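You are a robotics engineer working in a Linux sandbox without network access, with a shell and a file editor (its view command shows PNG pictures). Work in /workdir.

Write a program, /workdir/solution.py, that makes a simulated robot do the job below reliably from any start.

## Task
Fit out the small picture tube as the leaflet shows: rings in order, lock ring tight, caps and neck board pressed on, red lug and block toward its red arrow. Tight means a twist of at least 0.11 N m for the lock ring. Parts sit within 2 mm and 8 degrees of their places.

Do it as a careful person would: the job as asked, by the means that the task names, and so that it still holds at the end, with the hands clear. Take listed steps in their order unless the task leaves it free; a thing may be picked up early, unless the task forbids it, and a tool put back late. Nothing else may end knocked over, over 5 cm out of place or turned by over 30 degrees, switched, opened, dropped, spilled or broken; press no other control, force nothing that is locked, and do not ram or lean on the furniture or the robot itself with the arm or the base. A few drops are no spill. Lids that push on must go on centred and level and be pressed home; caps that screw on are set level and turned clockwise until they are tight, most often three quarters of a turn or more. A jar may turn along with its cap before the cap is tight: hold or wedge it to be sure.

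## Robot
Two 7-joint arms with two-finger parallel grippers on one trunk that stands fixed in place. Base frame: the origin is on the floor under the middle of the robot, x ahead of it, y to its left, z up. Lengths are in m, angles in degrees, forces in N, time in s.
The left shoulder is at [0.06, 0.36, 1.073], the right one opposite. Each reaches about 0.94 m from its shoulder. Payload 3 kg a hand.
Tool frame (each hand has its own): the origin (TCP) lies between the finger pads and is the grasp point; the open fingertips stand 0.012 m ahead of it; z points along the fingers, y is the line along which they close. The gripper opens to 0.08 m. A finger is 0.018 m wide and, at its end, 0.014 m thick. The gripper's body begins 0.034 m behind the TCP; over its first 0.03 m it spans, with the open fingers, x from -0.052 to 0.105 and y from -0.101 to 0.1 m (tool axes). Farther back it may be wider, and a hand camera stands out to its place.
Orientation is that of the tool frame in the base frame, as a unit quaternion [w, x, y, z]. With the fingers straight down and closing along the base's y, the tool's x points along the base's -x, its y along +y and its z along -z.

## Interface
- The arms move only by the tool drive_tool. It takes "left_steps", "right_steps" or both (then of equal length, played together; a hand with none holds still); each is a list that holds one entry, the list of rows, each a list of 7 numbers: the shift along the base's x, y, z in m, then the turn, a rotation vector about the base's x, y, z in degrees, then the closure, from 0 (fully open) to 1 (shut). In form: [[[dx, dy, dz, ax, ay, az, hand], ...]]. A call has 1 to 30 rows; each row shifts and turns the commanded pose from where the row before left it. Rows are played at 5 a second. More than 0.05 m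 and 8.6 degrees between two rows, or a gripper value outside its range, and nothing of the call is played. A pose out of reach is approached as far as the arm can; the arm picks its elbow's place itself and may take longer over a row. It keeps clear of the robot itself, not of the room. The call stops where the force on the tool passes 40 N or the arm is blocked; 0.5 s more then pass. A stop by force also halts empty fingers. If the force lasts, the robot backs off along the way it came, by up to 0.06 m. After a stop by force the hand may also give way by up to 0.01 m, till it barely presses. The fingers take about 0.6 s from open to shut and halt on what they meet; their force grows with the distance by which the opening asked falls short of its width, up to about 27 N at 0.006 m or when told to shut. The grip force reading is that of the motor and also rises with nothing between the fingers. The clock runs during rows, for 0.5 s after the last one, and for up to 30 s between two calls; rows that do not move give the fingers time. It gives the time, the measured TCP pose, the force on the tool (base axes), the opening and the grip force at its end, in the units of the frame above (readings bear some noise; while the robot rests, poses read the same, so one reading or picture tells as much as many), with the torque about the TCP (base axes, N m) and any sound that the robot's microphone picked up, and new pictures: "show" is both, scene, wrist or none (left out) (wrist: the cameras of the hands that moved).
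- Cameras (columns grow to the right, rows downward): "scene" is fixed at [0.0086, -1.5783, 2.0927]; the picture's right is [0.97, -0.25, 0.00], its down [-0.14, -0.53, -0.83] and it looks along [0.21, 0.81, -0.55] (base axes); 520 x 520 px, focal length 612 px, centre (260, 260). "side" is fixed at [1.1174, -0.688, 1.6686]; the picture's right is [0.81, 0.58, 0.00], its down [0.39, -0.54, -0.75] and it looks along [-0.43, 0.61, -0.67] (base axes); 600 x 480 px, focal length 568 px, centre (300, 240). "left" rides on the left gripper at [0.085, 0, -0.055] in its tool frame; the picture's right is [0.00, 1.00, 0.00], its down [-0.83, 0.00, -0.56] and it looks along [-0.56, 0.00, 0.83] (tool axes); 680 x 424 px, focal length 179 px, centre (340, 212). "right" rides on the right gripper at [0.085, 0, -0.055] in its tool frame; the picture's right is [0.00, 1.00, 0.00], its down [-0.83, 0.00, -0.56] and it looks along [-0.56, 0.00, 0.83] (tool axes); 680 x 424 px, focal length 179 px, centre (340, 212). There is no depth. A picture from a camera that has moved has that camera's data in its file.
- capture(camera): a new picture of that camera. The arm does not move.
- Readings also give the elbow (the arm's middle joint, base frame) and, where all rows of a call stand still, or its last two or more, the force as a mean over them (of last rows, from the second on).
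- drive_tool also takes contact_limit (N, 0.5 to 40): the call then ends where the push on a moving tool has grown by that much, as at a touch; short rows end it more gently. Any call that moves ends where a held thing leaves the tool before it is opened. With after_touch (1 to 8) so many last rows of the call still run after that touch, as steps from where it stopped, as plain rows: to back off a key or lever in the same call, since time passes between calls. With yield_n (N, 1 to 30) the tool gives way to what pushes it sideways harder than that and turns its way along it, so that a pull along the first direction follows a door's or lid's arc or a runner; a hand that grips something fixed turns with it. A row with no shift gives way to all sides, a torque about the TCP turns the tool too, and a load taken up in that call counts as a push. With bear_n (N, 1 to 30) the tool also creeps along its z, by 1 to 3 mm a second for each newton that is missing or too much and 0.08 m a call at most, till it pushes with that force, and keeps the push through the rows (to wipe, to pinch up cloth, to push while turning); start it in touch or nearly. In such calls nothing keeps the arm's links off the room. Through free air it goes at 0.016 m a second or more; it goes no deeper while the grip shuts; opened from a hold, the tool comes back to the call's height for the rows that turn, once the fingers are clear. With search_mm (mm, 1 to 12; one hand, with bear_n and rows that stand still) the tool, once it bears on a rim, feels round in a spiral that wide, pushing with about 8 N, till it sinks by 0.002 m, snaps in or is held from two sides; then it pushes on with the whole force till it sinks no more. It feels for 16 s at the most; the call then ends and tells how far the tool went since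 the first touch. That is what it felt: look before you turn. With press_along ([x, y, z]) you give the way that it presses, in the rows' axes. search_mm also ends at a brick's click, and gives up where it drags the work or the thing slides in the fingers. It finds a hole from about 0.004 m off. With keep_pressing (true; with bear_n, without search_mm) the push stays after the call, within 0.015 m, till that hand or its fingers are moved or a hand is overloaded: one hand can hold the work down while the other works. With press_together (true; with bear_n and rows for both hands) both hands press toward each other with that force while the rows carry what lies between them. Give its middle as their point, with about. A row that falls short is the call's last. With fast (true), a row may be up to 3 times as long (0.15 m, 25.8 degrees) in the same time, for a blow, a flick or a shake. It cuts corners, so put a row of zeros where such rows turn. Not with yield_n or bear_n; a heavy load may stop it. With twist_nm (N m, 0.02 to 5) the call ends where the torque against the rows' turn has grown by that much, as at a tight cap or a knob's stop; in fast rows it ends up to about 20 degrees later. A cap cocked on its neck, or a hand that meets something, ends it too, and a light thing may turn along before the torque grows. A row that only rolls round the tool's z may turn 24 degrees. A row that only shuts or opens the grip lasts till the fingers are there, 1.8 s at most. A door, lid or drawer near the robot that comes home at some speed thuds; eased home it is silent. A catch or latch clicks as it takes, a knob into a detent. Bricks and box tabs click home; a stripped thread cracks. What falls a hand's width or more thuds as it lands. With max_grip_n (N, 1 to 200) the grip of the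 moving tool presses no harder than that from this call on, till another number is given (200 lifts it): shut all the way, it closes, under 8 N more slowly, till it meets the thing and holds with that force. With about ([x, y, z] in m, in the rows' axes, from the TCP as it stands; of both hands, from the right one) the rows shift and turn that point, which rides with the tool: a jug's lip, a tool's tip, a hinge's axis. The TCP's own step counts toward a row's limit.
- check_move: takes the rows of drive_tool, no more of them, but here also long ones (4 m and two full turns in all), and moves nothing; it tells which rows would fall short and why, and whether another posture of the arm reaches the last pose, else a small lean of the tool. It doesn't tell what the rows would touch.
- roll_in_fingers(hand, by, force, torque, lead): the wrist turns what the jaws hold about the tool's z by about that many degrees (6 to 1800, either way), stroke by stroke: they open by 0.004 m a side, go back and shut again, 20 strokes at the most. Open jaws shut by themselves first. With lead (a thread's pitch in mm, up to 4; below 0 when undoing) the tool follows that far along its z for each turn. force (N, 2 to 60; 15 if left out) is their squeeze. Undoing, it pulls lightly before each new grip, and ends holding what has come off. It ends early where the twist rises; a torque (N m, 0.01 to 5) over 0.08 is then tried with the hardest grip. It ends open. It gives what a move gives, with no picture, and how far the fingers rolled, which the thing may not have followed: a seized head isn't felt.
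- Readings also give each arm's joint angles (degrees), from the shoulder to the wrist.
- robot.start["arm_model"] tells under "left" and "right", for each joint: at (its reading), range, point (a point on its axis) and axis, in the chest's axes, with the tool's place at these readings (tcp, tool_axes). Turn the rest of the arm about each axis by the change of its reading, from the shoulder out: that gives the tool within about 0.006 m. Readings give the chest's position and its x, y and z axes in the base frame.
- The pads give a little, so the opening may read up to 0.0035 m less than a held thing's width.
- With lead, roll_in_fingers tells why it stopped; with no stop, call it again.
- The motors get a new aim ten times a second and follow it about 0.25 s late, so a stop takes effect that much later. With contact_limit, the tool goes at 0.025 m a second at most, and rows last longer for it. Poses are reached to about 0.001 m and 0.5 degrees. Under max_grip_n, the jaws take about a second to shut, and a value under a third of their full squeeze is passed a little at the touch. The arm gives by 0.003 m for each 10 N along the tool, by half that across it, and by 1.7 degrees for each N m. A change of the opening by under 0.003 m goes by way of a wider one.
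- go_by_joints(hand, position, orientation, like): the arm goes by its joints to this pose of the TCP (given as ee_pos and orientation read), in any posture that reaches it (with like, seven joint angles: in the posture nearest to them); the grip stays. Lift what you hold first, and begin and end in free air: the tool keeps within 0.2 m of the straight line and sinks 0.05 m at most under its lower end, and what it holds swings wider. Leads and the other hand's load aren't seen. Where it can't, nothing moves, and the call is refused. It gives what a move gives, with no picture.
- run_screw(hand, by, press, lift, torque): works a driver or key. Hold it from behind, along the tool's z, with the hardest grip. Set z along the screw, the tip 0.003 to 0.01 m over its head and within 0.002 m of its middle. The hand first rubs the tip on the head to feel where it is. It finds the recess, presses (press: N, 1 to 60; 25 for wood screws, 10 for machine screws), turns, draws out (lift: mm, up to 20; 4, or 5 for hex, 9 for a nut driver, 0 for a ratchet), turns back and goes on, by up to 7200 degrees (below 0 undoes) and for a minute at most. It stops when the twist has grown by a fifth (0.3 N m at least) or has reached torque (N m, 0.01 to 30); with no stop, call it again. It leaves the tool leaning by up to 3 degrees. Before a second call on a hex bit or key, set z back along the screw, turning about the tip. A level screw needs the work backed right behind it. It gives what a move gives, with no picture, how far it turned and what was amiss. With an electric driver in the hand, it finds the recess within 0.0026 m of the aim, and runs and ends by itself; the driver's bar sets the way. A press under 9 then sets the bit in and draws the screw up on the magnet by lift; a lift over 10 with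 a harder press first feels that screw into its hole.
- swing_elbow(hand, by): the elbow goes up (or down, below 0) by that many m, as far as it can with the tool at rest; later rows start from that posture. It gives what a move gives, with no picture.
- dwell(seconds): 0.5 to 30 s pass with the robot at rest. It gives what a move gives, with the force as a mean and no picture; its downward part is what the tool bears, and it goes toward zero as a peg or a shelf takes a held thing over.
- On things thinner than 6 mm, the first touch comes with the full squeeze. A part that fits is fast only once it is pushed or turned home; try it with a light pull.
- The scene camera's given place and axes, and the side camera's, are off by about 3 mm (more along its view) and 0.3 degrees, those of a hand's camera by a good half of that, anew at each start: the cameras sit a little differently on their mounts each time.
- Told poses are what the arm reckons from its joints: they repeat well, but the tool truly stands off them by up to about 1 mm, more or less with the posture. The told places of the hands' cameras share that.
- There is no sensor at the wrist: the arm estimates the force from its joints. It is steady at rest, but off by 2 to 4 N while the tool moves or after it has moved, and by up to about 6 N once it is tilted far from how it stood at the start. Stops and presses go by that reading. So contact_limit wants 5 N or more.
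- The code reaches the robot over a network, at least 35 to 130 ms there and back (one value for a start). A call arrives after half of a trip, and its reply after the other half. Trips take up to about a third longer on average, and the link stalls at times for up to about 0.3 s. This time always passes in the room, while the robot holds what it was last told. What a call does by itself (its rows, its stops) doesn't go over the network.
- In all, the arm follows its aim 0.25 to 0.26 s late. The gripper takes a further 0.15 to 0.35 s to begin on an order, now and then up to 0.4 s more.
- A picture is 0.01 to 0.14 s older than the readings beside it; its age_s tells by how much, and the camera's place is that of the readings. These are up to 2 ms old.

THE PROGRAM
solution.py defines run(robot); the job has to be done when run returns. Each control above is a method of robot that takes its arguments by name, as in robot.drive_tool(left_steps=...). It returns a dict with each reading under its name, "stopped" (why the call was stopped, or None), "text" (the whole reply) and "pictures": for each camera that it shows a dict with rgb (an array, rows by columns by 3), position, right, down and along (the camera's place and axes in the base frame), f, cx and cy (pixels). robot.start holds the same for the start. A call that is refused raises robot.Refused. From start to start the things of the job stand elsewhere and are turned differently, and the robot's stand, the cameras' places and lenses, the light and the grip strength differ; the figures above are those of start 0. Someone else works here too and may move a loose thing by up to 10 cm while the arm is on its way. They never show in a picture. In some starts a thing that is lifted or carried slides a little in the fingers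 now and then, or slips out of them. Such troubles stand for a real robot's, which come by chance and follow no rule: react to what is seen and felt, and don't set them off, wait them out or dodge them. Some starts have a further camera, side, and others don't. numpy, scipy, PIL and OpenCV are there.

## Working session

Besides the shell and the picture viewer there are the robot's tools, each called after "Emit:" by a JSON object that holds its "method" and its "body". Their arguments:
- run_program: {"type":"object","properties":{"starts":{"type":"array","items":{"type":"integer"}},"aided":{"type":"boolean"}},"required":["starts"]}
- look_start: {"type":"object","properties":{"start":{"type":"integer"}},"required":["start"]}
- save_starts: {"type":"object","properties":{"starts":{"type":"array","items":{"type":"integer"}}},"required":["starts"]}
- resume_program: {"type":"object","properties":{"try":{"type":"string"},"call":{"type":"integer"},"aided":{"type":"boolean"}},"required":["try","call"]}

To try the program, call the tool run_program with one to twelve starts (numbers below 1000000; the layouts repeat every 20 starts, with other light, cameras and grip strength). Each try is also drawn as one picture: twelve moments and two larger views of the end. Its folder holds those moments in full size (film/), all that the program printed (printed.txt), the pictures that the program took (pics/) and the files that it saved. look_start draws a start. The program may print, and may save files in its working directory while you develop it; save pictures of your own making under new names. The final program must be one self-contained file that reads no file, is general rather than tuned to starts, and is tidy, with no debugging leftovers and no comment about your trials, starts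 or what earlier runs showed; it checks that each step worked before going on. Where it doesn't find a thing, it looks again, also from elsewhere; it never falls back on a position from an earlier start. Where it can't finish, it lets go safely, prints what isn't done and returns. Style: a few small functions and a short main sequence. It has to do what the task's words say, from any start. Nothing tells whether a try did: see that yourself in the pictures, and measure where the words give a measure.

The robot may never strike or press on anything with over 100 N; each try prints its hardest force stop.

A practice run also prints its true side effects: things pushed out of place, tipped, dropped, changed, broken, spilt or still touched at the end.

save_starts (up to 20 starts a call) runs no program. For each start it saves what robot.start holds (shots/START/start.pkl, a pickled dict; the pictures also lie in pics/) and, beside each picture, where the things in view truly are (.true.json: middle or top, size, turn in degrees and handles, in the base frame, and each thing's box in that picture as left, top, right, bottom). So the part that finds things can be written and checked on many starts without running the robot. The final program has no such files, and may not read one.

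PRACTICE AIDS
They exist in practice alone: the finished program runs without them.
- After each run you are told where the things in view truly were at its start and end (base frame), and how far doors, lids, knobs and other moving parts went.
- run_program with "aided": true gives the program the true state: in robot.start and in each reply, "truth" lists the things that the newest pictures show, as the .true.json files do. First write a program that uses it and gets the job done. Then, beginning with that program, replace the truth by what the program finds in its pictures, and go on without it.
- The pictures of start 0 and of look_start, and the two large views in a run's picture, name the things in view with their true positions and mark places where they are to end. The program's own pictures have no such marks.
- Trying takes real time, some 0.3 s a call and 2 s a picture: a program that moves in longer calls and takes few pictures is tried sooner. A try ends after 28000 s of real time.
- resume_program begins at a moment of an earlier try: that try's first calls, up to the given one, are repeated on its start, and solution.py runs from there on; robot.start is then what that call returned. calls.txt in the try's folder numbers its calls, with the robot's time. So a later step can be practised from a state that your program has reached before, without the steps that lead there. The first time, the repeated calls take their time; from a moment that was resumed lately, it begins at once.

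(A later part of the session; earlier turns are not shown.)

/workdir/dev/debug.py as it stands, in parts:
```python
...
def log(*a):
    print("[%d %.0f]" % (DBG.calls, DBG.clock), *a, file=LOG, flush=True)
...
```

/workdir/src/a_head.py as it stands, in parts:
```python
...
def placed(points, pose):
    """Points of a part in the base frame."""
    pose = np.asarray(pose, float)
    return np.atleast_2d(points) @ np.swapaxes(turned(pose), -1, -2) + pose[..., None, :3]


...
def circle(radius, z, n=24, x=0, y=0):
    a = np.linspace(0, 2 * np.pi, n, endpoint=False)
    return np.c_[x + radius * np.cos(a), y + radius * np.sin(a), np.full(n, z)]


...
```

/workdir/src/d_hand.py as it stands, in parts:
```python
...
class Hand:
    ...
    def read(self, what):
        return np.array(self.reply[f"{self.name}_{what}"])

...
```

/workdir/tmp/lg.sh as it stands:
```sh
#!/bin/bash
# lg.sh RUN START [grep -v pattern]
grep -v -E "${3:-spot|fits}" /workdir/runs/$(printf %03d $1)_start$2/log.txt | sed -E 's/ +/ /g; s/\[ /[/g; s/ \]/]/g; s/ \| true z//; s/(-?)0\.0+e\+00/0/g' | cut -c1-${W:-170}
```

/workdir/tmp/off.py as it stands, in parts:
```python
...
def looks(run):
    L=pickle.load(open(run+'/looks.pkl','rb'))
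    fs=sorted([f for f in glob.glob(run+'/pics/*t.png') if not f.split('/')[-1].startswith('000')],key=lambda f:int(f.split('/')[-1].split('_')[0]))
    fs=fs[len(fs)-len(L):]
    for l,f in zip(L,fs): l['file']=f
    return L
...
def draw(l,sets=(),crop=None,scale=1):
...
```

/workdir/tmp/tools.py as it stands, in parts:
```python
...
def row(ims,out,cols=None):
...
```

```bash
cd /workdir; for s in 0 1; do echo "== $s"; W=200 tmp/lg.sh 20 $s "fits|spot" | sed -n '/===== the lock ring/,$p' | grep -v "^\[[0-9 ]*\] tube tube" | sed -E 's/stopped in row [0-9]+ //' | awk '/stroke/{n++; if(n%3!=1 && $4<0.08) next} {print}' | cut -c1-175; done
```

```text
== 0
[475 776] ===== the lock ring
[475 776] way black right 0.3 [0.8136 -0.2636 0.9345 165. -45.] [0.7389 0.0916 1.1265 187.875 -45.]
[483 786] fine black [0.8151 -0.2627 0.918 0. 0.] 0.48 err [0.1 0.3] yaw 88.0 0.923 tilt 0
[488 793] took [-0.0002 0.0008 -0.0001 0.0945 0.04] 0.041
[495 802] held [-1.0465 0.4531 5.3853] tilt 0 yaw -73 0.0408
[495 802] ring in hand [0.0002 -0.0002 0.] 0.49
[495 802] neck [0.0005 0.0002] tube [0.7422 0.0922 0.9 7.875 0.] 0.43 err [0.2 0.2] yaw -0.1 1.031 tilt 0
[499 808] ring down [-0.0001 0.0001 -0.0005 0.2478 -0.0031] [0.5 2.4 -2.8]
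[501 811] ===== tightening the lock ring
[517 837] lug yoke [0.7426 0.0918 1.022 13.5625 0.] 0.96 err [-1.4 4.8] yaw -1.4 1.069 tilt 0
[525 854] neck [0.0001 -0.0003] tube [0.7426 0.0916 0.9 7.75 0.] 0.66 err [0.6 -0.4] yaw -0.2 1.031 tilt 0
[525 854] tightening left 8.3 [0.7402 0.0931 1.122 327.75 45.] 80 [0.7272 0.0317 1.0312 75.5625 60.] 0
[535 875] stop [0. 0.0004 -0.0003 0.2389 0.1042] [1.6 0.1 0.1]
[548 894] stroke -0.06 [-2.5 0.1 1.3] 0.0424 [([0.742, 0.092, 1.115], -145.0), ([0.743, 0.087, 1.069], 8.0), ([0.742, 0.092, 1.031], 8.0)]
[572 934] stroke 0.02 [-2.3 -1.6 1.4] 0.0424 [([0.742, 0.092, 1.113], -25.0), ([0.743, 0.087, 1.069], 8.0), ([0.742, 0.092, 1.031], 8.0)]
[596 974] stroke 0.06 [-1.5 -1.1 0.6] 0.0424 [([0.742, 0.092, 1.112], 97.0), ([0.743, 0.087, 1.069], 8.0), ([0.742, 0.092, 1.031], 8.0)]
[620 1013] stroke 0.03 [-2.8 1. 2.8] 0.0424 [([0.742, 0.092, 1.111], -140.0), ([0.743, 0.087, 1.069], 8.0), ([0.742, 0.092, 1.031], 8.0)]
[636 1038] stroke 0.13 [-1.3 0.9 3.9] 0.0421 [([0.743, 0.092, 1.11], 61.0), ([0.743, 0.087, 1.069], 8.0), ([0.742, 0.092, 1.031], 8.0)]
[644 1051] stroke -0.02 [-1.4 -0.1 1.] 0.0421 [([0.742, 0.092, 1.11], -19.0), ([0.743, 0.087, 1.069], 8.0), ([0.742, 0.092, 1.031], 8.0)]
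[652 1064] stroke 0.22 [-3. 0. 4.] 0.0413 [([0.742, 0.092, 1.11], -96.0), ([0.743, 0.087, 1.07], 4.0), ([0.742, 0.092, 1.031], 8.0)]
[657 1077] >> l BY JOINTS [-135.5 54.7 144.6 115.8 -30.1 110.7 -54.] -> [-20.6 -36.7 -3.7 118.8 -2.3 97.8 -88.3] [0.3595 0.5101 1.3028 -64.4237 -0.0611] [-1.6 0.3 0.5]
[659 1079] ===== turning the lug to the arrow
[675 1109] lug yoke [0.7425 0.0918 1.022 8.3438 0.] 0.97 err [-0.5 4.8] yaw 0.3 1.069 tilt 0
[675 1109] ===== the neck board
[675 1109] way board left 0.5 [0.7212 0.3527 0.94 180. 20.] [0.7425 0.0918 1.194 277.7812 20.]
[686 1126] fine board [0.7218 0.3521 0.908 -89.875 0.] 0.49 
[691 1133] took [-0.0001 0.0001 -0. 0.1783 -0.078] 0.0292
[698 1143] neck [-0.0007 0.0001] tube [0.7418 0.0919 0.9 7.7812 0.] 0.63 err [-0.2 -0.1] yaw -0.2 1.031 tilt 0
[702 1148] >> l (left hand): touch [0.7423 0.0927 1.1875 -81.796 19.9072] [0.2 0.3 -4.5]
[702 1148] down [0.0005 0.0008 0.0075 0.4228 -0.0928] [0.2 0.3 -4.5]
[703 1152] >> l the left tool went since the first touch: [-0.0003, 0.0002, -0.006]|heard: snap|(left hand): it sank and bears again, or is held from two sides [0.7414 0.0926 
[703 1152] pressed True [-0.0004 0.0007 -0.0001 0.1374 0.4777] [-3. 2.4 0.4]
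== 1
[476 763] ===== the lock ring
[476 763] way black left 0.4 [0.8155 -0.1117 0.9345 165. -45.] [0.7463 0.2183 1.1265 182.6562 -45.]
[484 773] fine black [0.8183 -0.1114 0.918 0. 0.] 0.47 err [1.3 -0.4] yaw -88.0 0.923 tilt 0
[488 780] took [-0.0001 -0.0006 -0.0004 -0.0452 -0.1422] 0.0407
[495 790] held [0.9164 -0.21 6.2853] tilt 1 yaw -77 0.0407
[495 790] ring in hand [-0.0009 -0. 0.] 0.48
[495 790] neck [0.0031 -0.0058] tube [0.7523 0.2126 0.9 2.6562 0.] 0.35 err [3.3 -6.4] yaw -0.3 1.031 tilt 0
[497 793] >> l (left hand): touch [0.7498 0.2148 1.1632 -177.3268 -45.0304] [-0.1 0.3 0.]
[498 798] >> l the left tool went since the first touch: [-0.002, 0.0005, -0.03]|(left hand): it sank and bears again, or is held from two sides [0.7477 0.2153 1.1328 -177.333
[499 799] >> l (left hand): touch [0.7476 0.2153 1.1328 -177.3251 -46.0487] [0.6 -1.2 -0.7]
[500 807] >> l the left tool went since the first touch: [0.0, 0.0037, -0.0074]|(left hand): it sank and bears again, or is held from two sides [0.7472 0.2189 1.1253 -177.4834
[500 807] ring down [-0.0031 0.0063 -0.0012 -0.1396 -0.7941] [0.2 0.6 0.6]
[502 809] ===== tightening the lock ring
[512 817] lug yoke [0.7498 0.2184 1.022 0.6875 0.] 0.91 err [0.8 4.4] yaw 0.7 1.069 tilt 0
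[517 827] neck [-0.0001 -0.0001] tube [0.7497 0.2183 0.9 2.9375 0.] 0.66 err [0.7 -0.7] yaw -0.1 1.031 tilt 0
[517 827] tightening left 8.5 [0.7475 0.22 1.122 322.9375 45.] 70 [0.7213 0.1633 1.0312 62.6875 60.] 0
[527 850] stop [0.0007 -0.0003 -0.0004 0.4873 -0.3351] [-2.3 0.4 1.4]
[538 866] stroke 0.01 [0.1 -0.5 -1.4] 0.0422 [([0.75, 0.219, 1.115], -145.0), ([0.749, 0.214, 1.069], -5.0), ([0.749, 0.219, 1.031], 3.0)]
[562 903] stroke 0.00 [-3.1 -0.7 0.2] 0.0422 [([0.749, 0.219, 1.114], 7.0), ([0.749, 0.214, 1.069], -5.0), ([0.749, 0.219, 1.031], 3.0)]
[570 916] stroke 0.10 [-4.2 -0.2 -0.4] 0.0414 [([0.75, 0.219, 1.113], -63.0), ([0.749, 0.214, 1.069], -5.0), ([0.749, 0.219, 1.031], 3.0)]
[586 941] stroke -0.00 [-1.9 -0.4 -0.4] 0.0422 [([0.75, 0.219, 1.112], 158.0), ([0.749, 0.214, 1.069], -5.0), ([0.749, 0.219, 1.031], 3.0)]
[610 978] stroke -0.04 [-1.4 -1.4 -0.4] 0.0425 [([0.75, 0.219, 1.111], -50.0), ([0.749, 0.214, 1.069], -5.0), ([0.749, 0.219, 1.031], 3.0)]
[634 1016] stroke -0.03 [0.8 -1.5 -0.1] 0.0425 [([0.75, 0.219, 1.11], 101.0), ([0.749, 0.214, 1.069], -5.0), ([0.749, 0.219, 1.031], 3.0)]
[658 1055] stroke 0.13 [1.1 3.2 2.8] 0.0414 [([0.749, 0.218, 1.109], -89.0), ([0.749, 0.214, 1.069], -6.0), ([0.749, 0.219, 1.031], 3.0)]
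[682 1094] stroke 0.15 [-0.7 4.7 0.2] 0.0414 [([0.75, 0.218, 1.109], -95.0), ([0.749, 0.213, 1.069], -5.0), ([0.75, 0.218, 1.031], 3.0)]
[698 1121] stroke 0.08 [1.6 3.7 -0.9] 0.0414 [([0.75, 0.218, 1.109], -95.0), ([0.749, 0.213, 1.069], -4.0), ([0.75, 0.218, 1.031], 3.0)]
[706 1134] stroke 0.10 [-1.6 1.9 1.7] 0.0418 [([0.75, 0.218, 1.109], -98.0), ([0.749, 0.213, 1.069], -7.0), ([0.75, 0.218, 1.031], 3.0)]
[714 1146] stroke 0.11 [-1. 1.5 1.5] 0.0422 [([0.75, 0.218, 1.109], -99.0), ([0.749, 0.213, 1.069], -7.0), ([0.75, 0.218, 1.031], 3.0)]
[722 1159] stroke 0.10 [-0.2 2.4 3.2] 0.0418 [([0.75, 0.218, 1.109], -100.0), ([0.749, 0.213, 1.069], -7.0), ([0.75, 0.218, 1.031], 3.0)]
[730 1171] stroke 0.05 [3.5 1.3 1.3] 0.0422 [([0.75, 0.218, 1.109], -101.0), ([0.75, 0.213, 1.069], -8.0), ([0.75, 0.218, 1.031], 3.0)]
[738 1184] stroke 0.08 [1.8 1.2 3.4] 0.0422 [([0.75, 0.218, 1.109], -102.0), ([0.75, 0.213, 1.069], -8.0), ([0.75, 0.218, 1.031], 3.0)]
[754 1210] stroke 0.18 [-0.9 0.1 1.7] 0.0422 [([0.75, 0.218, 1.109], -104.0), ([0.75, 0.213, 1.07], -9.0), ([0.75, 0.218, 1.031], 3.0)]
[760 1221] TROUBLE tightening the lock ring the lock ring doesn't get tight
[760 1221] ===== tightening the lock ring
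[780 1249] lug yoke [0.751 0.2183 1.022 -5. 0.] 0.89 err [1. 5.3] yaw 1.0 1.069 tilt 0
[785 1257] neck [0.0001 -0.0003] tube [0.7511 0.218 0.9 2.6875 0.] 0.65 err [1.1 0.] yaw -0.3 1.031 tilt 0
[785 1257] tightening left 8.9 [0.7492 0.2201 1.122 312.6875 45.] 60 [0.7174 0.1661 1.0312 57. 60.] 0
[795 1277] stop [-0.0004 -0.0003 -0.0002 0.6754 0.0013] [-2.5 1.2 1.3]
[808 1297] stroke 0.13 [-0.2 2.2 0.2] 0.0422 [([0.751, 0.218, 1.11], -111.0), ([0.75, 0.213, 1.07], -16.0), ([0.751, 0.218, 1.031], 3.0)]
[816 1310] stroke 0.23 [-2.7 1.2 2.5] 0.0422 [([0.751, 0.218, 1.11], -111.0), ([0.75, 0.213, 1.07], -16.0), ([0.751, 0.218, 1.031], 3.0)]
[821 1318] ===== turning the lug to the arrow
[834 1336] lug yoke [0.7516 0.2181 1.022 -10.4688 0.] 0.91 err [1.6 5.1] yaw 0.5 1.069 tilt 0
[839 1344] neck [-0.0003 -0.0004] tube [0.7513 0.2177 0.9 2.6562 0.] 0.65 err [0.3 -0.3] yaw -0.3 1.031 tilt 0
[859 1372] lug yoke [0.7513 0.2179 1.022 2.125 0.] 0.92 err [0.3 4.9] yaw 0.1 1.069 tilt 0
[859 1372] ===== the neck board
[859 1372] way board left 1.7 [0.727 0.5059 0.94 178.5938 20.] [0.7513 0.2179 1.194 272.3125 20.]
[867 1382] fine board [0.7275 0.5054 0.908 -91.8125 0.] 0.50 
[872 1390] took [0.0002 -0.0001 0.0001 0.0331 -0.0798] 0.0289
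[879 1399] neck [-0.001 -0.0019] tube [0.7503 0.216 0.9 2.3125 0.] 0.29 err [-0.7 -2.] yaw -0.7 1.031 tilt 0
[883 1404] >> l (left hand): touch [0.7508 0.2179 1.1908 -87.7158 19.5392] [0. 1.9 -1.1]
[883 1404] down [0.0005 0.0019 0.0108 -0.0283 -0.4608] [0. 1.9 -1.1]
[884 1407] >> l the left tool went since the first touch: [-0.0005, 0.0004, -0.008]|heard: snap|(left hand): it sank and bears again, or is held from two sides [0.7501 0.2189 
[884 1407] pressed True [-0.0002 0.0029 0. -0.6143 0.313] [-2.4 2.1 -0.1]
```

View /workdir/runs/020_start3/film.png

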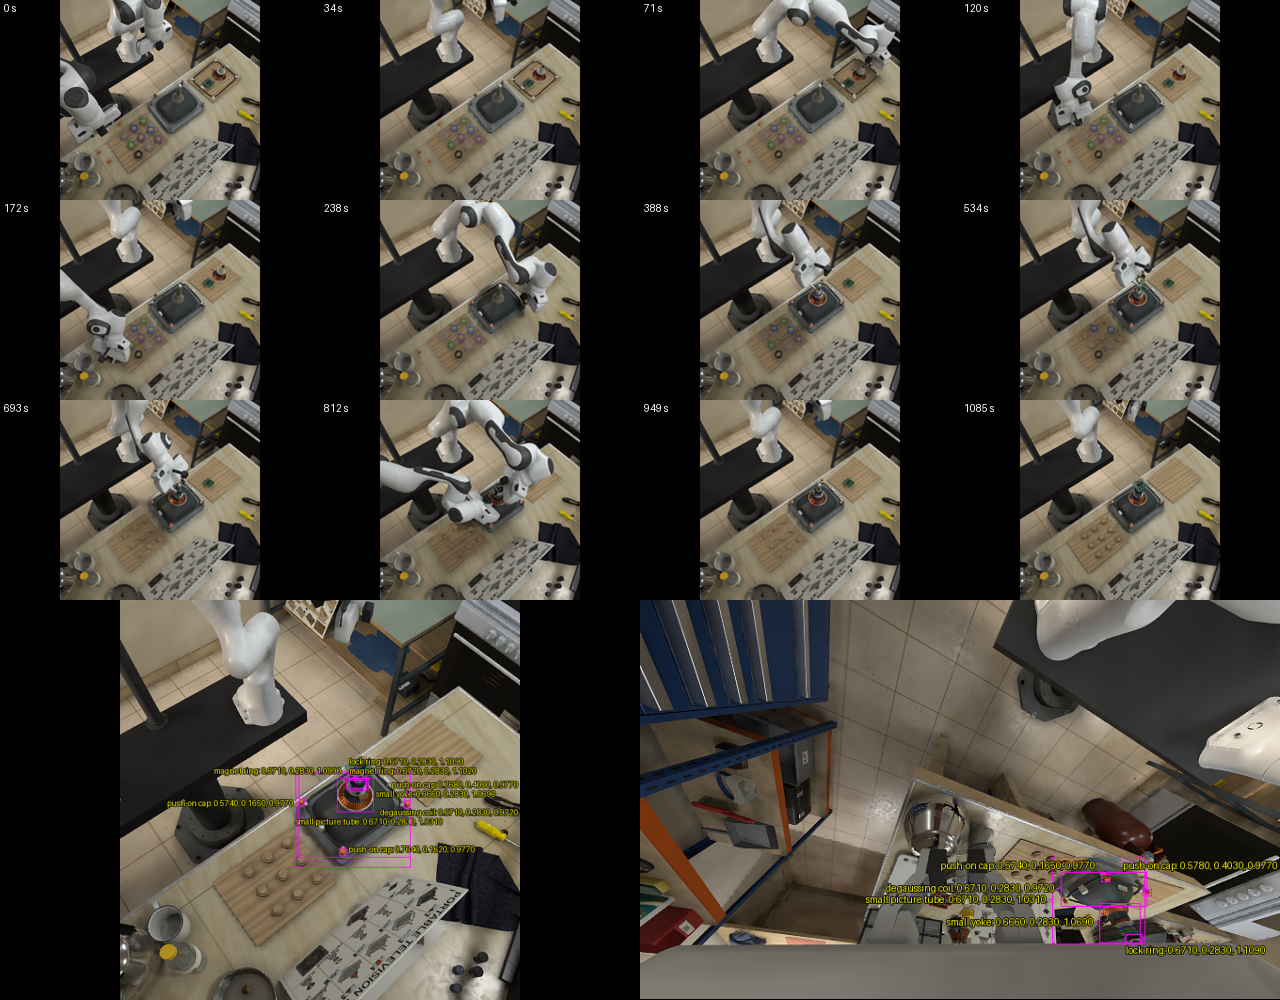

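```bash
cd /workdir; for s in 3 10; do echo "== $s"; W=200 tmp/lg.sh 20 $s "fits|spot" | sed -n '/===== tightening/,/===== the neck/p' | grep -v "^\[[0-9 ]*\] tube tube" | sed -E 's/stopped in row [0-9]+ //; s/\[0\.[0-9]+, 0\.[0-9]+, //g' | cut -c1-125; done; for s in 0 1; do grep stroke runs/020_start$s/log.txt | awk '{printf "%s ",$4}'; echo; done
```

```text
== 3
[458 693] ===== tightening the lock ring
[468 701] lug yoke [0.671 0.2832 1.022 261.6875 0.] 0.92 err [5. 0.2] yaw -0.3 1.069 tilt 0
[473 709] neck [0. 0.] tube [0.6711 0.2832 0.9 269.6562 0.] 0.56 err [0.1 1.2] yaw 0.7 1.031 tilt 0
[473 709] tightening left 8.2 [0.6689 0.285 1.122 319.6562 45.] 90 [0.675 0.2213 1.0338 93.6875 50.] 230
[483 730] stop [-0.0004 -0.0002 -0.0001 -0.2805 0.0591] [0.3 0.8 1.5]
[496 748] stroke 0.01 [3.2 -0.8 -1.] 0.042 [(1.115], -151.0), (1.07], -147.0), (1.031], -91.0)]
[504 761] stroke -0.02 [1.5 -3.5 -1.3] 0.042 [(1.115], 119.0), (1.07], 168.0), (1.031], -91.0)]
[512 774] stroke 0.00 [3.8 -3.1 -1.6] 0.0418 [(1.115], 30.0), (1.069], 124.0), (1.031], -91.0)]
[520 788] stroke 0.07 [2.6 -2. -0.7] 0.0418 [(1.114], -60.0), (1.07], 78.0), (1.031], -91.0)]
[528 801] stroke -0.05 [0.8 -1.6 -0.6] 0.0418 [(1.114], -149.0), (1.069], 34.0), (1.031], -91.0)]
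[536 814] stroke -0.03 [2.2 -2.2 -0.7] 0.0414 [(1.114], 123.0), (1.069], 26.0), (1.031], -91.0)]
[544 828] stroke -0.02 [2.3 -2.2 -0.8] 0.0414 [(1.113], 33.0), (1.069], 26.0), (1.031], -91.0)]
[552 841] stroke -0.01 [1.3 -2.5 -1.5] 0.0412 [(1.113], -56.0), (1.069], 26.0), (1.031], -91.0)]
[560 854] stroke 0.05 [2.1 -2.2 -1.3] 0.0412 [(1.112], -145.0), (1.069], 26.0), (1.031], -91.0)]
[568 868] stroke -0.01 [0.3 -0.1 -1.5] 0.0412 [(1.112], 125.0), (1.07], 26.0), (1.031], -91.0)]
[576 881] stroke -0.02 [0.6 -2.3 -1.7] 0.0412 [(1.111], 35.0), (1.069], 26.0), (1.031], -91.0)]
[584 894] stroke -0.13 [0.9 -2.2 -1.7] 0.0412 [(1.111], -55.0), (1.069], 26.0), (1.031], -91.0)]
[592 907] stroke -0.02 [1.7 -2.3 -1.] 0.0412 [(1.11], -144.0), (1.069], 26.0), (1.031], -91.0)]
[600 920] stroke -0.01 [0.3 -1.4 -2.5] 0.0412 [(1.11], 126.0), (1.069], 25.0), (1.031], -91.0)]
[608 934] stroke 0.30 [1.6 1. 1.] 0.0418 [(1.11], 42.0), (1.07], 21.0), (1.031], -91.0)]
[613 943] ===== turning the lug to the arrow
[626 964] lug yoke [0.6708 0.2837 1.022 27.5938 0.] 0.95 err [-2.2 5.7] yaw 1.6 1.069 tilt 0
[631 972] neck [0.0001 -0.0003] tube [0.6709 0.2833 0.9 269.3125 0.] 0.53 err [-0.1 0.3] yaw 0.3 1.031 tilt 0
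[655 1006] lug yoke [0.6711 0.2836 1.022 265.4375 0.] 0.95 err [5.1 0.6] yaw -0.6 1.069 tilt 0
[660 1013] neck [0.0001 -0.0001] tube [0.6712 0.2835 0.9 269.5625 0.] 0.57 err [0.2 0.5] yaw 0.6 1.031 tilt 0
[679 1037] lug yoke [0.6712 0.2837 1.022 267.9688 0.] 0.95 err [5.2 0.7] yaw 1.0 1.069 tilt 0
[679 1037] ===== the neck board
== 10
[478 716] ===== tightening the lock ring
[488 724] lug yoke [0.5542 0.2149 1.022 -96.1875 0.] 0.85 err [5.2 -0.1] yaw 0.8 1.069 tilt 0
[496 741] neck [-0.0001 0.0002] tube [0.554 0.2151 0.9 -92.9062 0.] 0.61 err [0. 0.1] yaw 0.1 1.031 tilt 0
[496 741] tightening right 7.8 [0.5553 0.2126 1.122 117.0938 45.] 80 [0.5692 0.2752 1.0338 -104.1875 50.] 70
[506 763] stop [0.0004 -0.0002 -0.0005 -0.0703 -0.0706] [-1.2 3.1 2.2]
[518 783] stroke -0.00 [-2.1 2.6 -0.7] 0.0421 [(1.115], -134.0), (1.069], -114.0), (1.031], -93.0)]
[526 795] stroke 0.03 [-2.2 2.8 -0.1] 0.0417 [(1.114], 146.0), (1.069], -121.0), (1.031], -93.0)]
[534 808] stroke -0.03 [-2. 0.5 -0.8] 0.0425 [(1.114], 66.0), (1.069], -139.0), (1.031], -93.0)]
[542 821] stroke 0.04 [-0.9 0.4 -1.] 0.0417 [(1.114], -14.0), (1.069], -154.0), (1.031], -93.0)]
[550 834] stroke -0.00 [-0.8 0.7 -0.6] 0.0417 [(1.113], -94.0), (1.069], -174.0), (1.031], -93.0)]
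[558 847] stroke 0.02 [-2. -0.3 -0.7] 0.0425 [(1.113], -174.0), (1.069], -174.0), (1.031], -93.0)]
[566 860] stroke 0.02 [-1.6 0.9 0.4] 0.0417 [(1.112], 107.0), (1.069], -174.0), (1.031], -93.0)]
[574 874] stroke 0.01 [0.5 1.4 0.2] 0.0417 [(1.112], 27.0), (1.069], -174.0), (1.031], -93.0)]
[582 886] stroke 0.05 [-0.5 0.7 -0.3] 0.0425 [(1.112], -52.0), (1.069], -174.0), (1.031], -93.0)]
[590 899] stroke -0.04 [-1.8 -0.4 -1.4] 0.0413 [(1.111], -130.0), (1.069], -174.0), (1.031], -93.0)]
[598 912] stroke -0.00 [0.2 1.5 -0.5] 0.0421 [(1.111], 150.0), (1.069], -174.0), (1.031], -93.0)]
[606 925] stroke 0.02 [-0.9 1.2 1.6] 0.0421 [(1.11], 71.0), (1.069], -174.0), (1.031], -93.0)]
[614 938] stroke 0.02 [-0.9 0.4 0.3] 0.0413 [(1.11], -8.0), (1.069], -174.0), (1.031], -93.0)]
[622 952] stroke 0.00 [-2.6 1.1 -0.5] 0.0421 [(1.11], -88.0), (1.07], -174.0), (1.031], -93.0)]
[630 966] stroke 0.17 [-0.2 2.2 0.9] 0.0417 [(1.11], -150.0), (1.07], -177.0), (1.031], -93.0)]
[638 979] stroke 0.29 [-0.1 2.2 1.9] 0.0417 [(1.11], -153.0), (1.07], -177.0), (1.031], -93.0)]
[643 987] ===== turning the lug to the arrow
[653 999] lug yoke [0.5542 0.2149 1.022 -174.0625 0.] 0.93 err [0.2 -5.1] yaw -0.1 1.069 tilt 0
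[662 1018] neck [0.0002 0.0003] tube [0.5545 0.2152 0.9 -93.4688 0.] 0.61 err [0.5 0.2] yaw -0.5 1.031 tilt 0
[666 1029] >> r BY JOINTS [101.2 25.1 -63.8 85.8 33.1 39.4 -14.6] -> [43.7 13.7 6.6 87.2 -6.4 34.5 6.7] [0.5524 0.2128 1.2856
[689 1062] lug yoke [0.5542 0.2149 1.022 -92.8438 0.] 0.87 err [5.2 -0.1] yaw 0.2 1.069 tilt 0
[689 1062] ===== the neck board
-0.06 0.03 0.01 0.02 0.01 -0.02 0.06 -0.11 -0.01 0.03 -0.15 0.13 -0.02 0.22 
0.01 -0.05 -0.00 0.00 0.10 0.04 -0.00 0.02 0.05 -0.04 -0.06 -0.08 -0.03 0.00 -0.04 0.13 0.06 -0.01 0.15 0.03 0.08 0.10 0.11 0.10 0.05 0.08 0.04 0.18 0.13 0.23 
```

```bash
cd /workdir; for s in 7 16; do echo "== $s"; W=150 tmp/lg.sh 20 $s "fits|tube tube|=====|held|pressed|down|>> . the" | sed -n '/way cap/,$p' | sed -E 's/stopped in row [0-9]+ //' | grep -v "spot cap.*0\.[6-9][0-9] err" | head -42 | cut -c1-140; done
```

```text
== 7
[65 104] way cap right 0.3 [0.7527 -0.1756 0.9196 135. -37.] [0.5569 0.168 0.9876 212.1562 -37.]
[76 131] fine cap [0.753 -0.1793 0.9 0. 0.] 0.00 err [20. 50.7] yaw 17.0 0.908 tilt 87
[81 137] way cap left 0.3 [0.7542 -0.014 0.9199 165. -30.] [0.5755 0.3574 0.9879 219.6562 -30.]
[92 164] fine cap [0.7539 -0.0128 0.9 -3.2812 90.] 0.61 err [-0.1 0.2] yaw 89.7 0.908 tilt 90
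[98 171] mouth [np.float32(0.71251345), np.float32(0.39443123)]
[98 171] way cap right 2476.3 [0.7585 -0.0131 0.9158 176.7188 20.] [0.7585 -0.0131 0.9158 176.7188 20.]
[106 184] spot cap [0.7559 -0.0146 0.9 0. 0.] 0.59 err [1.9 -1.6] yaw -87.0 0.908 tilt 90
[106 184] TROUBLE a cap no hand gets at the part safely
[116 199] way cap left 0.5 [0.6645 -0.182 0.9199 150. -30.] [0.5754 0.3571 0.9879 219.75 -30.]
[124 220] fine cap [0.6648 -0.181 0.9 0. 0.] 0.59 err [-0.2 1.] yaw 54.0 0.908 tilt 0
[127 225] >> l (left hand): touch [0.6632 -0.1799 0.9232 -210.0844 -30.157] [-1.4 0.5 0.2]
[129 227] took [0.0001 -0.0007 0.0052 -0.1304 0.1421] 0.0144
[133 236] TROUBLE a cap it slipped out of the fingers
[143 250] way cap left 0.4 [0.7537 -0.014 0.9199 165. -30.] [0.5774 0.3611 0.9879 437.3125 -30.]
[151 271] fine cap [0.7538 -0.013 0.9 -2.3438 90.] 0.61 err [-0.2 0.] yaw -89.3 0.908 tilt 90
[157 278] mouth [np.float32(0.60989344), np.float32(0.40166706)]
[157 278] way cap right 2545.9 [0.7584 -0.0131 0.9158 177.6562 20.] [0.7584 -0.0131 0.9158 177.6562 20.]
[165 293] spot cap [0.7561 -0.0152 0.9 0. 0.] 0.56 err [2.1 -2.2] yaw -87.0 0.908 tilt 90
[165 293] TROUBLE a cap no hand gets at the part safely
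[175 309] way cap left 0.5 [0.6629 -0.1799 0.9199 150. -30.] [0.558 0.1682 0.9879 249.3438 -30.]
[180 329] spot cap [0.6331 -0.2127 0.9 0. 0.] 0.02 err [-99.9 17.3] yaw 17.0 0.908 tilt 87
[188 343] spot cap [0.5291 -0.3167 0.9 0. 0.] 0.02 err [27.1 -167.7] yaw -27.0 0.908 tilt 0
[193 347] spot cap [0.5291 -0.3167 0.9 0. 0.] 0.02 err [27.1 -167.7] yaw -27.0 0.908 tilt 0
[198 351] spot cap [0.7946 -0.3151 0.9 0. 0.] 0.06 err [61.6 -85.1] yaw 17.0 0.908 tilt 87
[206 364] spot cap [0.3443 -0.1058 0.9 0. 0.] 0.02 err [-157.8 43.2] yaw -27.0 0.908 tilt 0
[214 375] spot cap [0.8359 -0.2412 0.9 0. 0.] 0.07 err [102.9 -11.2] yaw 17.0 0.908 tilt 87
[222 384] spot cap [0.5929 0.518 0.9 0. 0.] 0.59 err [-1.1 0.] yaw 41.0 0.916 tilt 87
[222 384] way cap left 0.4 [0.5929 0.5179 0.9202 270. -15.] [0.7956 0.1468 0.9882 219.3438 -15.]
[228 404] fine cap [0.5944 0.5188 0.908 48.75 90.] 0.67 err [0.4 0.8] yaw 89.8 0.916 tilt 87
[236 414] mouth [np.float32(0.3603673), np.float32(0.7210484)]
[236 414] way cap left 0.7 [0.5917 0.5156 0.9241 228.75 -45.] [0.5917 0.5156 0.9241 228.75 -45.]
[242 421] fine cap [0.5948 0.5191 0.908 47.3438 90.] 0.63 err [0.8 1.1] yaw 88.3 0.916 tilt 87
[247 427] took [0.0003 -0.0001 -0.0004 0.1507 -0.1348] 0.0147
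[257 444] way cap left 0.4 [0.5826 0.5054 0.9282 93.75 -15.] [0.7956 0.1468 0.9882 226.8438 -15.]
[263 462] fine cap [0.5795 0.5011 0.908 0. 0.] 0.68 err [0.5 -0.9] yaw 36.0 0.916 tilt 0
[268 469] took [0. -0.0004 -0.0003 0.1118 0.2143] 0.015
[276 484] pin [0.0001 -0.0005] 0.23
[283 496] way cap left 0.3 [0.7539 -0.0146 0.9199 165. -30.] [0.5758 0.358 0.9879 219.3438 -30.]
[289 509] fine cap [0.7534 -0.0128 0.9 -2.3438 90.] 0.62 err [-0.6 0.2] yaw -89.3 0.908 tilt 90
[295 514] mouth [np.float32(0.78787065), np.float32(0.37710193)]
[295 514] way cap right 2511.1 [0.758 -0.013 0.9158 177.6562 20.] [0.758 -0.013 0.9158 177.6562 20.]
[303 527] TROUBLE a cap no hand gets at the part safely
== 16
[57 97] way cap right 0.4 [0.7615 -0.3642 0.9191 120. -44.] [0.6837 -0.001 0.9871 201.9375 -44.]
[68 124] fine cap [0.7621 -0.3648 0.9 0. 0.] 0.55 err [0.1 0.2] yaw 17.0 0.908 tilt 0
[72 130] took [0.0005 0.0004 -0.0009 0.1492 -0.1548] 0.0152
[79 139] pin [-0.0007 -0.] 0.34
[83 144] >> r (right hand): touch [0.6831 -0.0014 0.9877 202.1768 -44.088] [1.2 -1.1 3.]
[86 154] way cap right 0.9 [0.8147 -0.383 0.9191 120. -44.] [0.6547 0.2374 0.9871 171.9375 -44.]
[94 173] fine cap [0.8149 -0.3836 0.9 0. 0.] 0.56 err [-0.1 -0.6] yaw 29.0 0.908 tilt 0
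[98 179] took [-0.0001 0. -0. -0.2018 0.2315] 0.015
[105 191] pin [-0.0018 -0.0032] 0.37
[109 195] >> r (right hand): touch [0.6523 0.2338 0.9977 171.825 -44.0121] [-0.1 -0.3 0.2]
[112 205] way cap right 3.4 [0.7074 -0.3664 0.9191 90. -44.] [0.8732 0.0206 0.9871 224.4375 -44.]
[120 219] fine cap [0.7059 -0.3743 0.9 0. 0.] 0.65 err [-0.1 -0.3] yaw 60.0 0.908 tilt 0
[125 225] took [-0.0001 0.0001 -0.0005 0.356 -0.0988] 0.015
[132 236] pin [-0.0012 -0.0018] 0.31
[139 252] way cap right 0.5 [0.733 -0.3313 0.9199 120. -30.] [0.6604 -0.0859 0.9419 180. -30.]
[147 266] fine cap [0.7325 -0.3311 0.9 78.75 90.] 0.63 err [-0.5 -0.1] yaw -86.2 0.908 tilt 87
[153 273] mouth [np.float32(0.3559723), np.float32(1.0389881)]
[153 273] way cap right 61.0 [0.7316 -0.3357 0.9158 78.75 20.] [0.7316 -0.3357 0.9158 78.75 20.]
[158 279] TROUBLE a cap no hand gets at the part safely
[168 293] way cap right 0.8 [0.7303 -0.3292 0.9196 135. -37.] [0.6595 -0.0859 0.9416 180. -37.]
[179 310] fine cap [0.7323 -0.3309 0.9 81.5625 90.] 0.64 err [-0.7 0.1] yaw -83.4 0.908 tilt 87
[185 318] mouth [np.float32(0.32139423), np.float32(1.0162112)]
[185 318] way cap right 61.5 [0.7317 -0.3355 0.9158 81.5625 20.] [0.7317 -0.3355 0.9158 81.5625 20.]
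[190 324] TROUBLE a cap no hand gets at the part safely
[200 338] way cap right 0.6 [0.733 -0.3298 0.9199 90. -30.] [0.6605 -0.0865 0.9419 195. -30.]
[211 354] fine cap [0.732 -0.3309 0.9 80.1562 90.] 0.61 err [-1. 0.1] yaw -84.8 0.908 tilt 87
[217 361] mouth [np.float32(0.29816476), np.float32(0.9859524)]
[217 361] way cap right 61.4 [0.7312 -0.3355 0.9158 80.1562 20.] [0.7312 -0.3355 0.9158 80.1562 20.]
[222 367] TROUBLE a cap no hand gets at the part safely
[232 380] way cap right 1.0 [0.7347 -0.3271 0.9191 75. -44.] [0.6586 -0.0859 0.9411 180. -44.]
[243 398] fine cap [0.7321 -0.3311 0.9 79.2188 90.] 0.62 err [-0.9 -0.1] yaw -85.8 0.908 tilt 87
[251 412] mouth [np.float32(0.39150923), np.float32(0.9887083)]
[251 412] way cap right 62.5 [0.7312 -0.3356 0.9158 79.2188 20.] [0.7312 -0.3356 0.9158 79.2188 20.]
[256 418] TROUBLE a cap no hand gets at the part safely
[266 432] way cap right 0.7 [0.7342 -0.3293 0.9199 60. -30.] [0.6605 -0.0865 0.9419 195. -30.]
[277 450] fine cap [0.7321 -0.3309 0.9 -97.9688 90.] 0.63 err [-0.9 0.1] yaw -83.0 0.908 tilt 87
[285 462] mouth [np.float32(0.40539268), np.float32(1.0572333)]
[285 462] way cap right 62.1 [0.7314 -0.3355 0.9158 82.0312 20.] [0.7314 -0.3355 0.9158 82.0312 20.]
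[290 468] TROUBLE a cap no hand gets at the part safely
```

```bash
cd /workdir; grep -h -E "\] neck " runs/020_start*/log.txt runs/019*/log.txt | sed -E 's/.*\] ([0-9.]+) err \[ *(-?[0-9.]+) +(-?[0-9.]+) *\].*/\1 \2 \3/' | awk '{e=sqrt($2*$2+$3*$3); n++; if(e>1.8) print $0; s+=e} END{print n, s/n}'; W=150 tmp/lg.sh 20 0 "fits|spot" | grep -B9 -A1 TROUBLE | sed -E 's/stopped in row [0-9]+ //'; cat > tmp/v1.py <<'E'
exec(open('/workdir/tmp/off.py').read())
import re
ims=[]
for s in (0,1,3,10):
    L={l['call']:l for l in looks(f'runs/020_start{s}')}
    for line in open(f'runs/020_start{s}/log.txt'):
        m=re.match(r'\[(\d+) \d+\] neck .*tube \[(.*?)\] ([\d.]+) err \[(.*?)\]',line)
        if m and np.linalg.norm(np.array(m[4].split(),float))>1.8:
            p=np.array(m[2].split(),float); l=L[int(m[1])]
            ims.append(draw(l,[placed(circle(0.00775,0.261),p)],(p[:3]+(0,0,0.261),60),3))
row(ims,'tmp/o.png',4)
E
python3 tmp/v1.py
```

```text
0.49 -1.5 1.7
0.53 -1.9 -0.1
0.48 -1.8 -0.7
0.46 -1.7 -1.2
0.42 -2. -3.
0.29 4.8 12.8
0.42 1.6 3.4
0.35 3.3 -6.4
0.29 -0.7 -2.
0.48 -1.9 -0.4
0.38 -1.2 -3.4
0.36 5. -5.1
0.42 1.4 1.8
0.40 1.9 1.3
0.41 1.7 1.2
0.53 1.4 1.3
0.47 1.2 1.4
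60 1.61978
[281 470] held [0.2774 0.7016 1.2139] tilt 0 yaw -43 0.041
[281 470] ring in hand [-0.0007 -0.0006 -0.] 0.31
[281 470] neck [-0.0029 -0.0009] tube [0.7405 0.0898 0.9 8.5625 0.] 0.51 err [-1.5 -0.2] yaw 0.6 1.031 tilt 0
[284 476] >> r (right hand): touch [0.7375 0.0901 1.1208 188.5181 -39.9999] [2.1 2.4 -0.5]
[285 481] >> r the right tool went since the first touch: [-0.0004, -0.0005, 0.0]|(right hand): it sank and bears again, or is held 
[286 482] >> r (right hand): touch [0.737 0.0894 1.1191 188.2267 -40.7357] [1.1 1.5 0.1]
[287 487] >> r the right tool went since the first touch: [-0.0007, -0.0004, -0.0002]|(right hand): it sank and bears again, or is h
[288 488] >> r (right hand): touch [0.7362 0.0894 1.1185 187.3265 -41.5752] [1.1 1.3 0.1]
[289 493] >> r the right tool went since the first touch: [-0.0007, -0.0003, -0.0003]|(right hand): it sank and bears again, or is h
[289 493] TROUBLE a grey ring the ring doesn't go onto the sleeve
[289 493] ===== a grey ring
```

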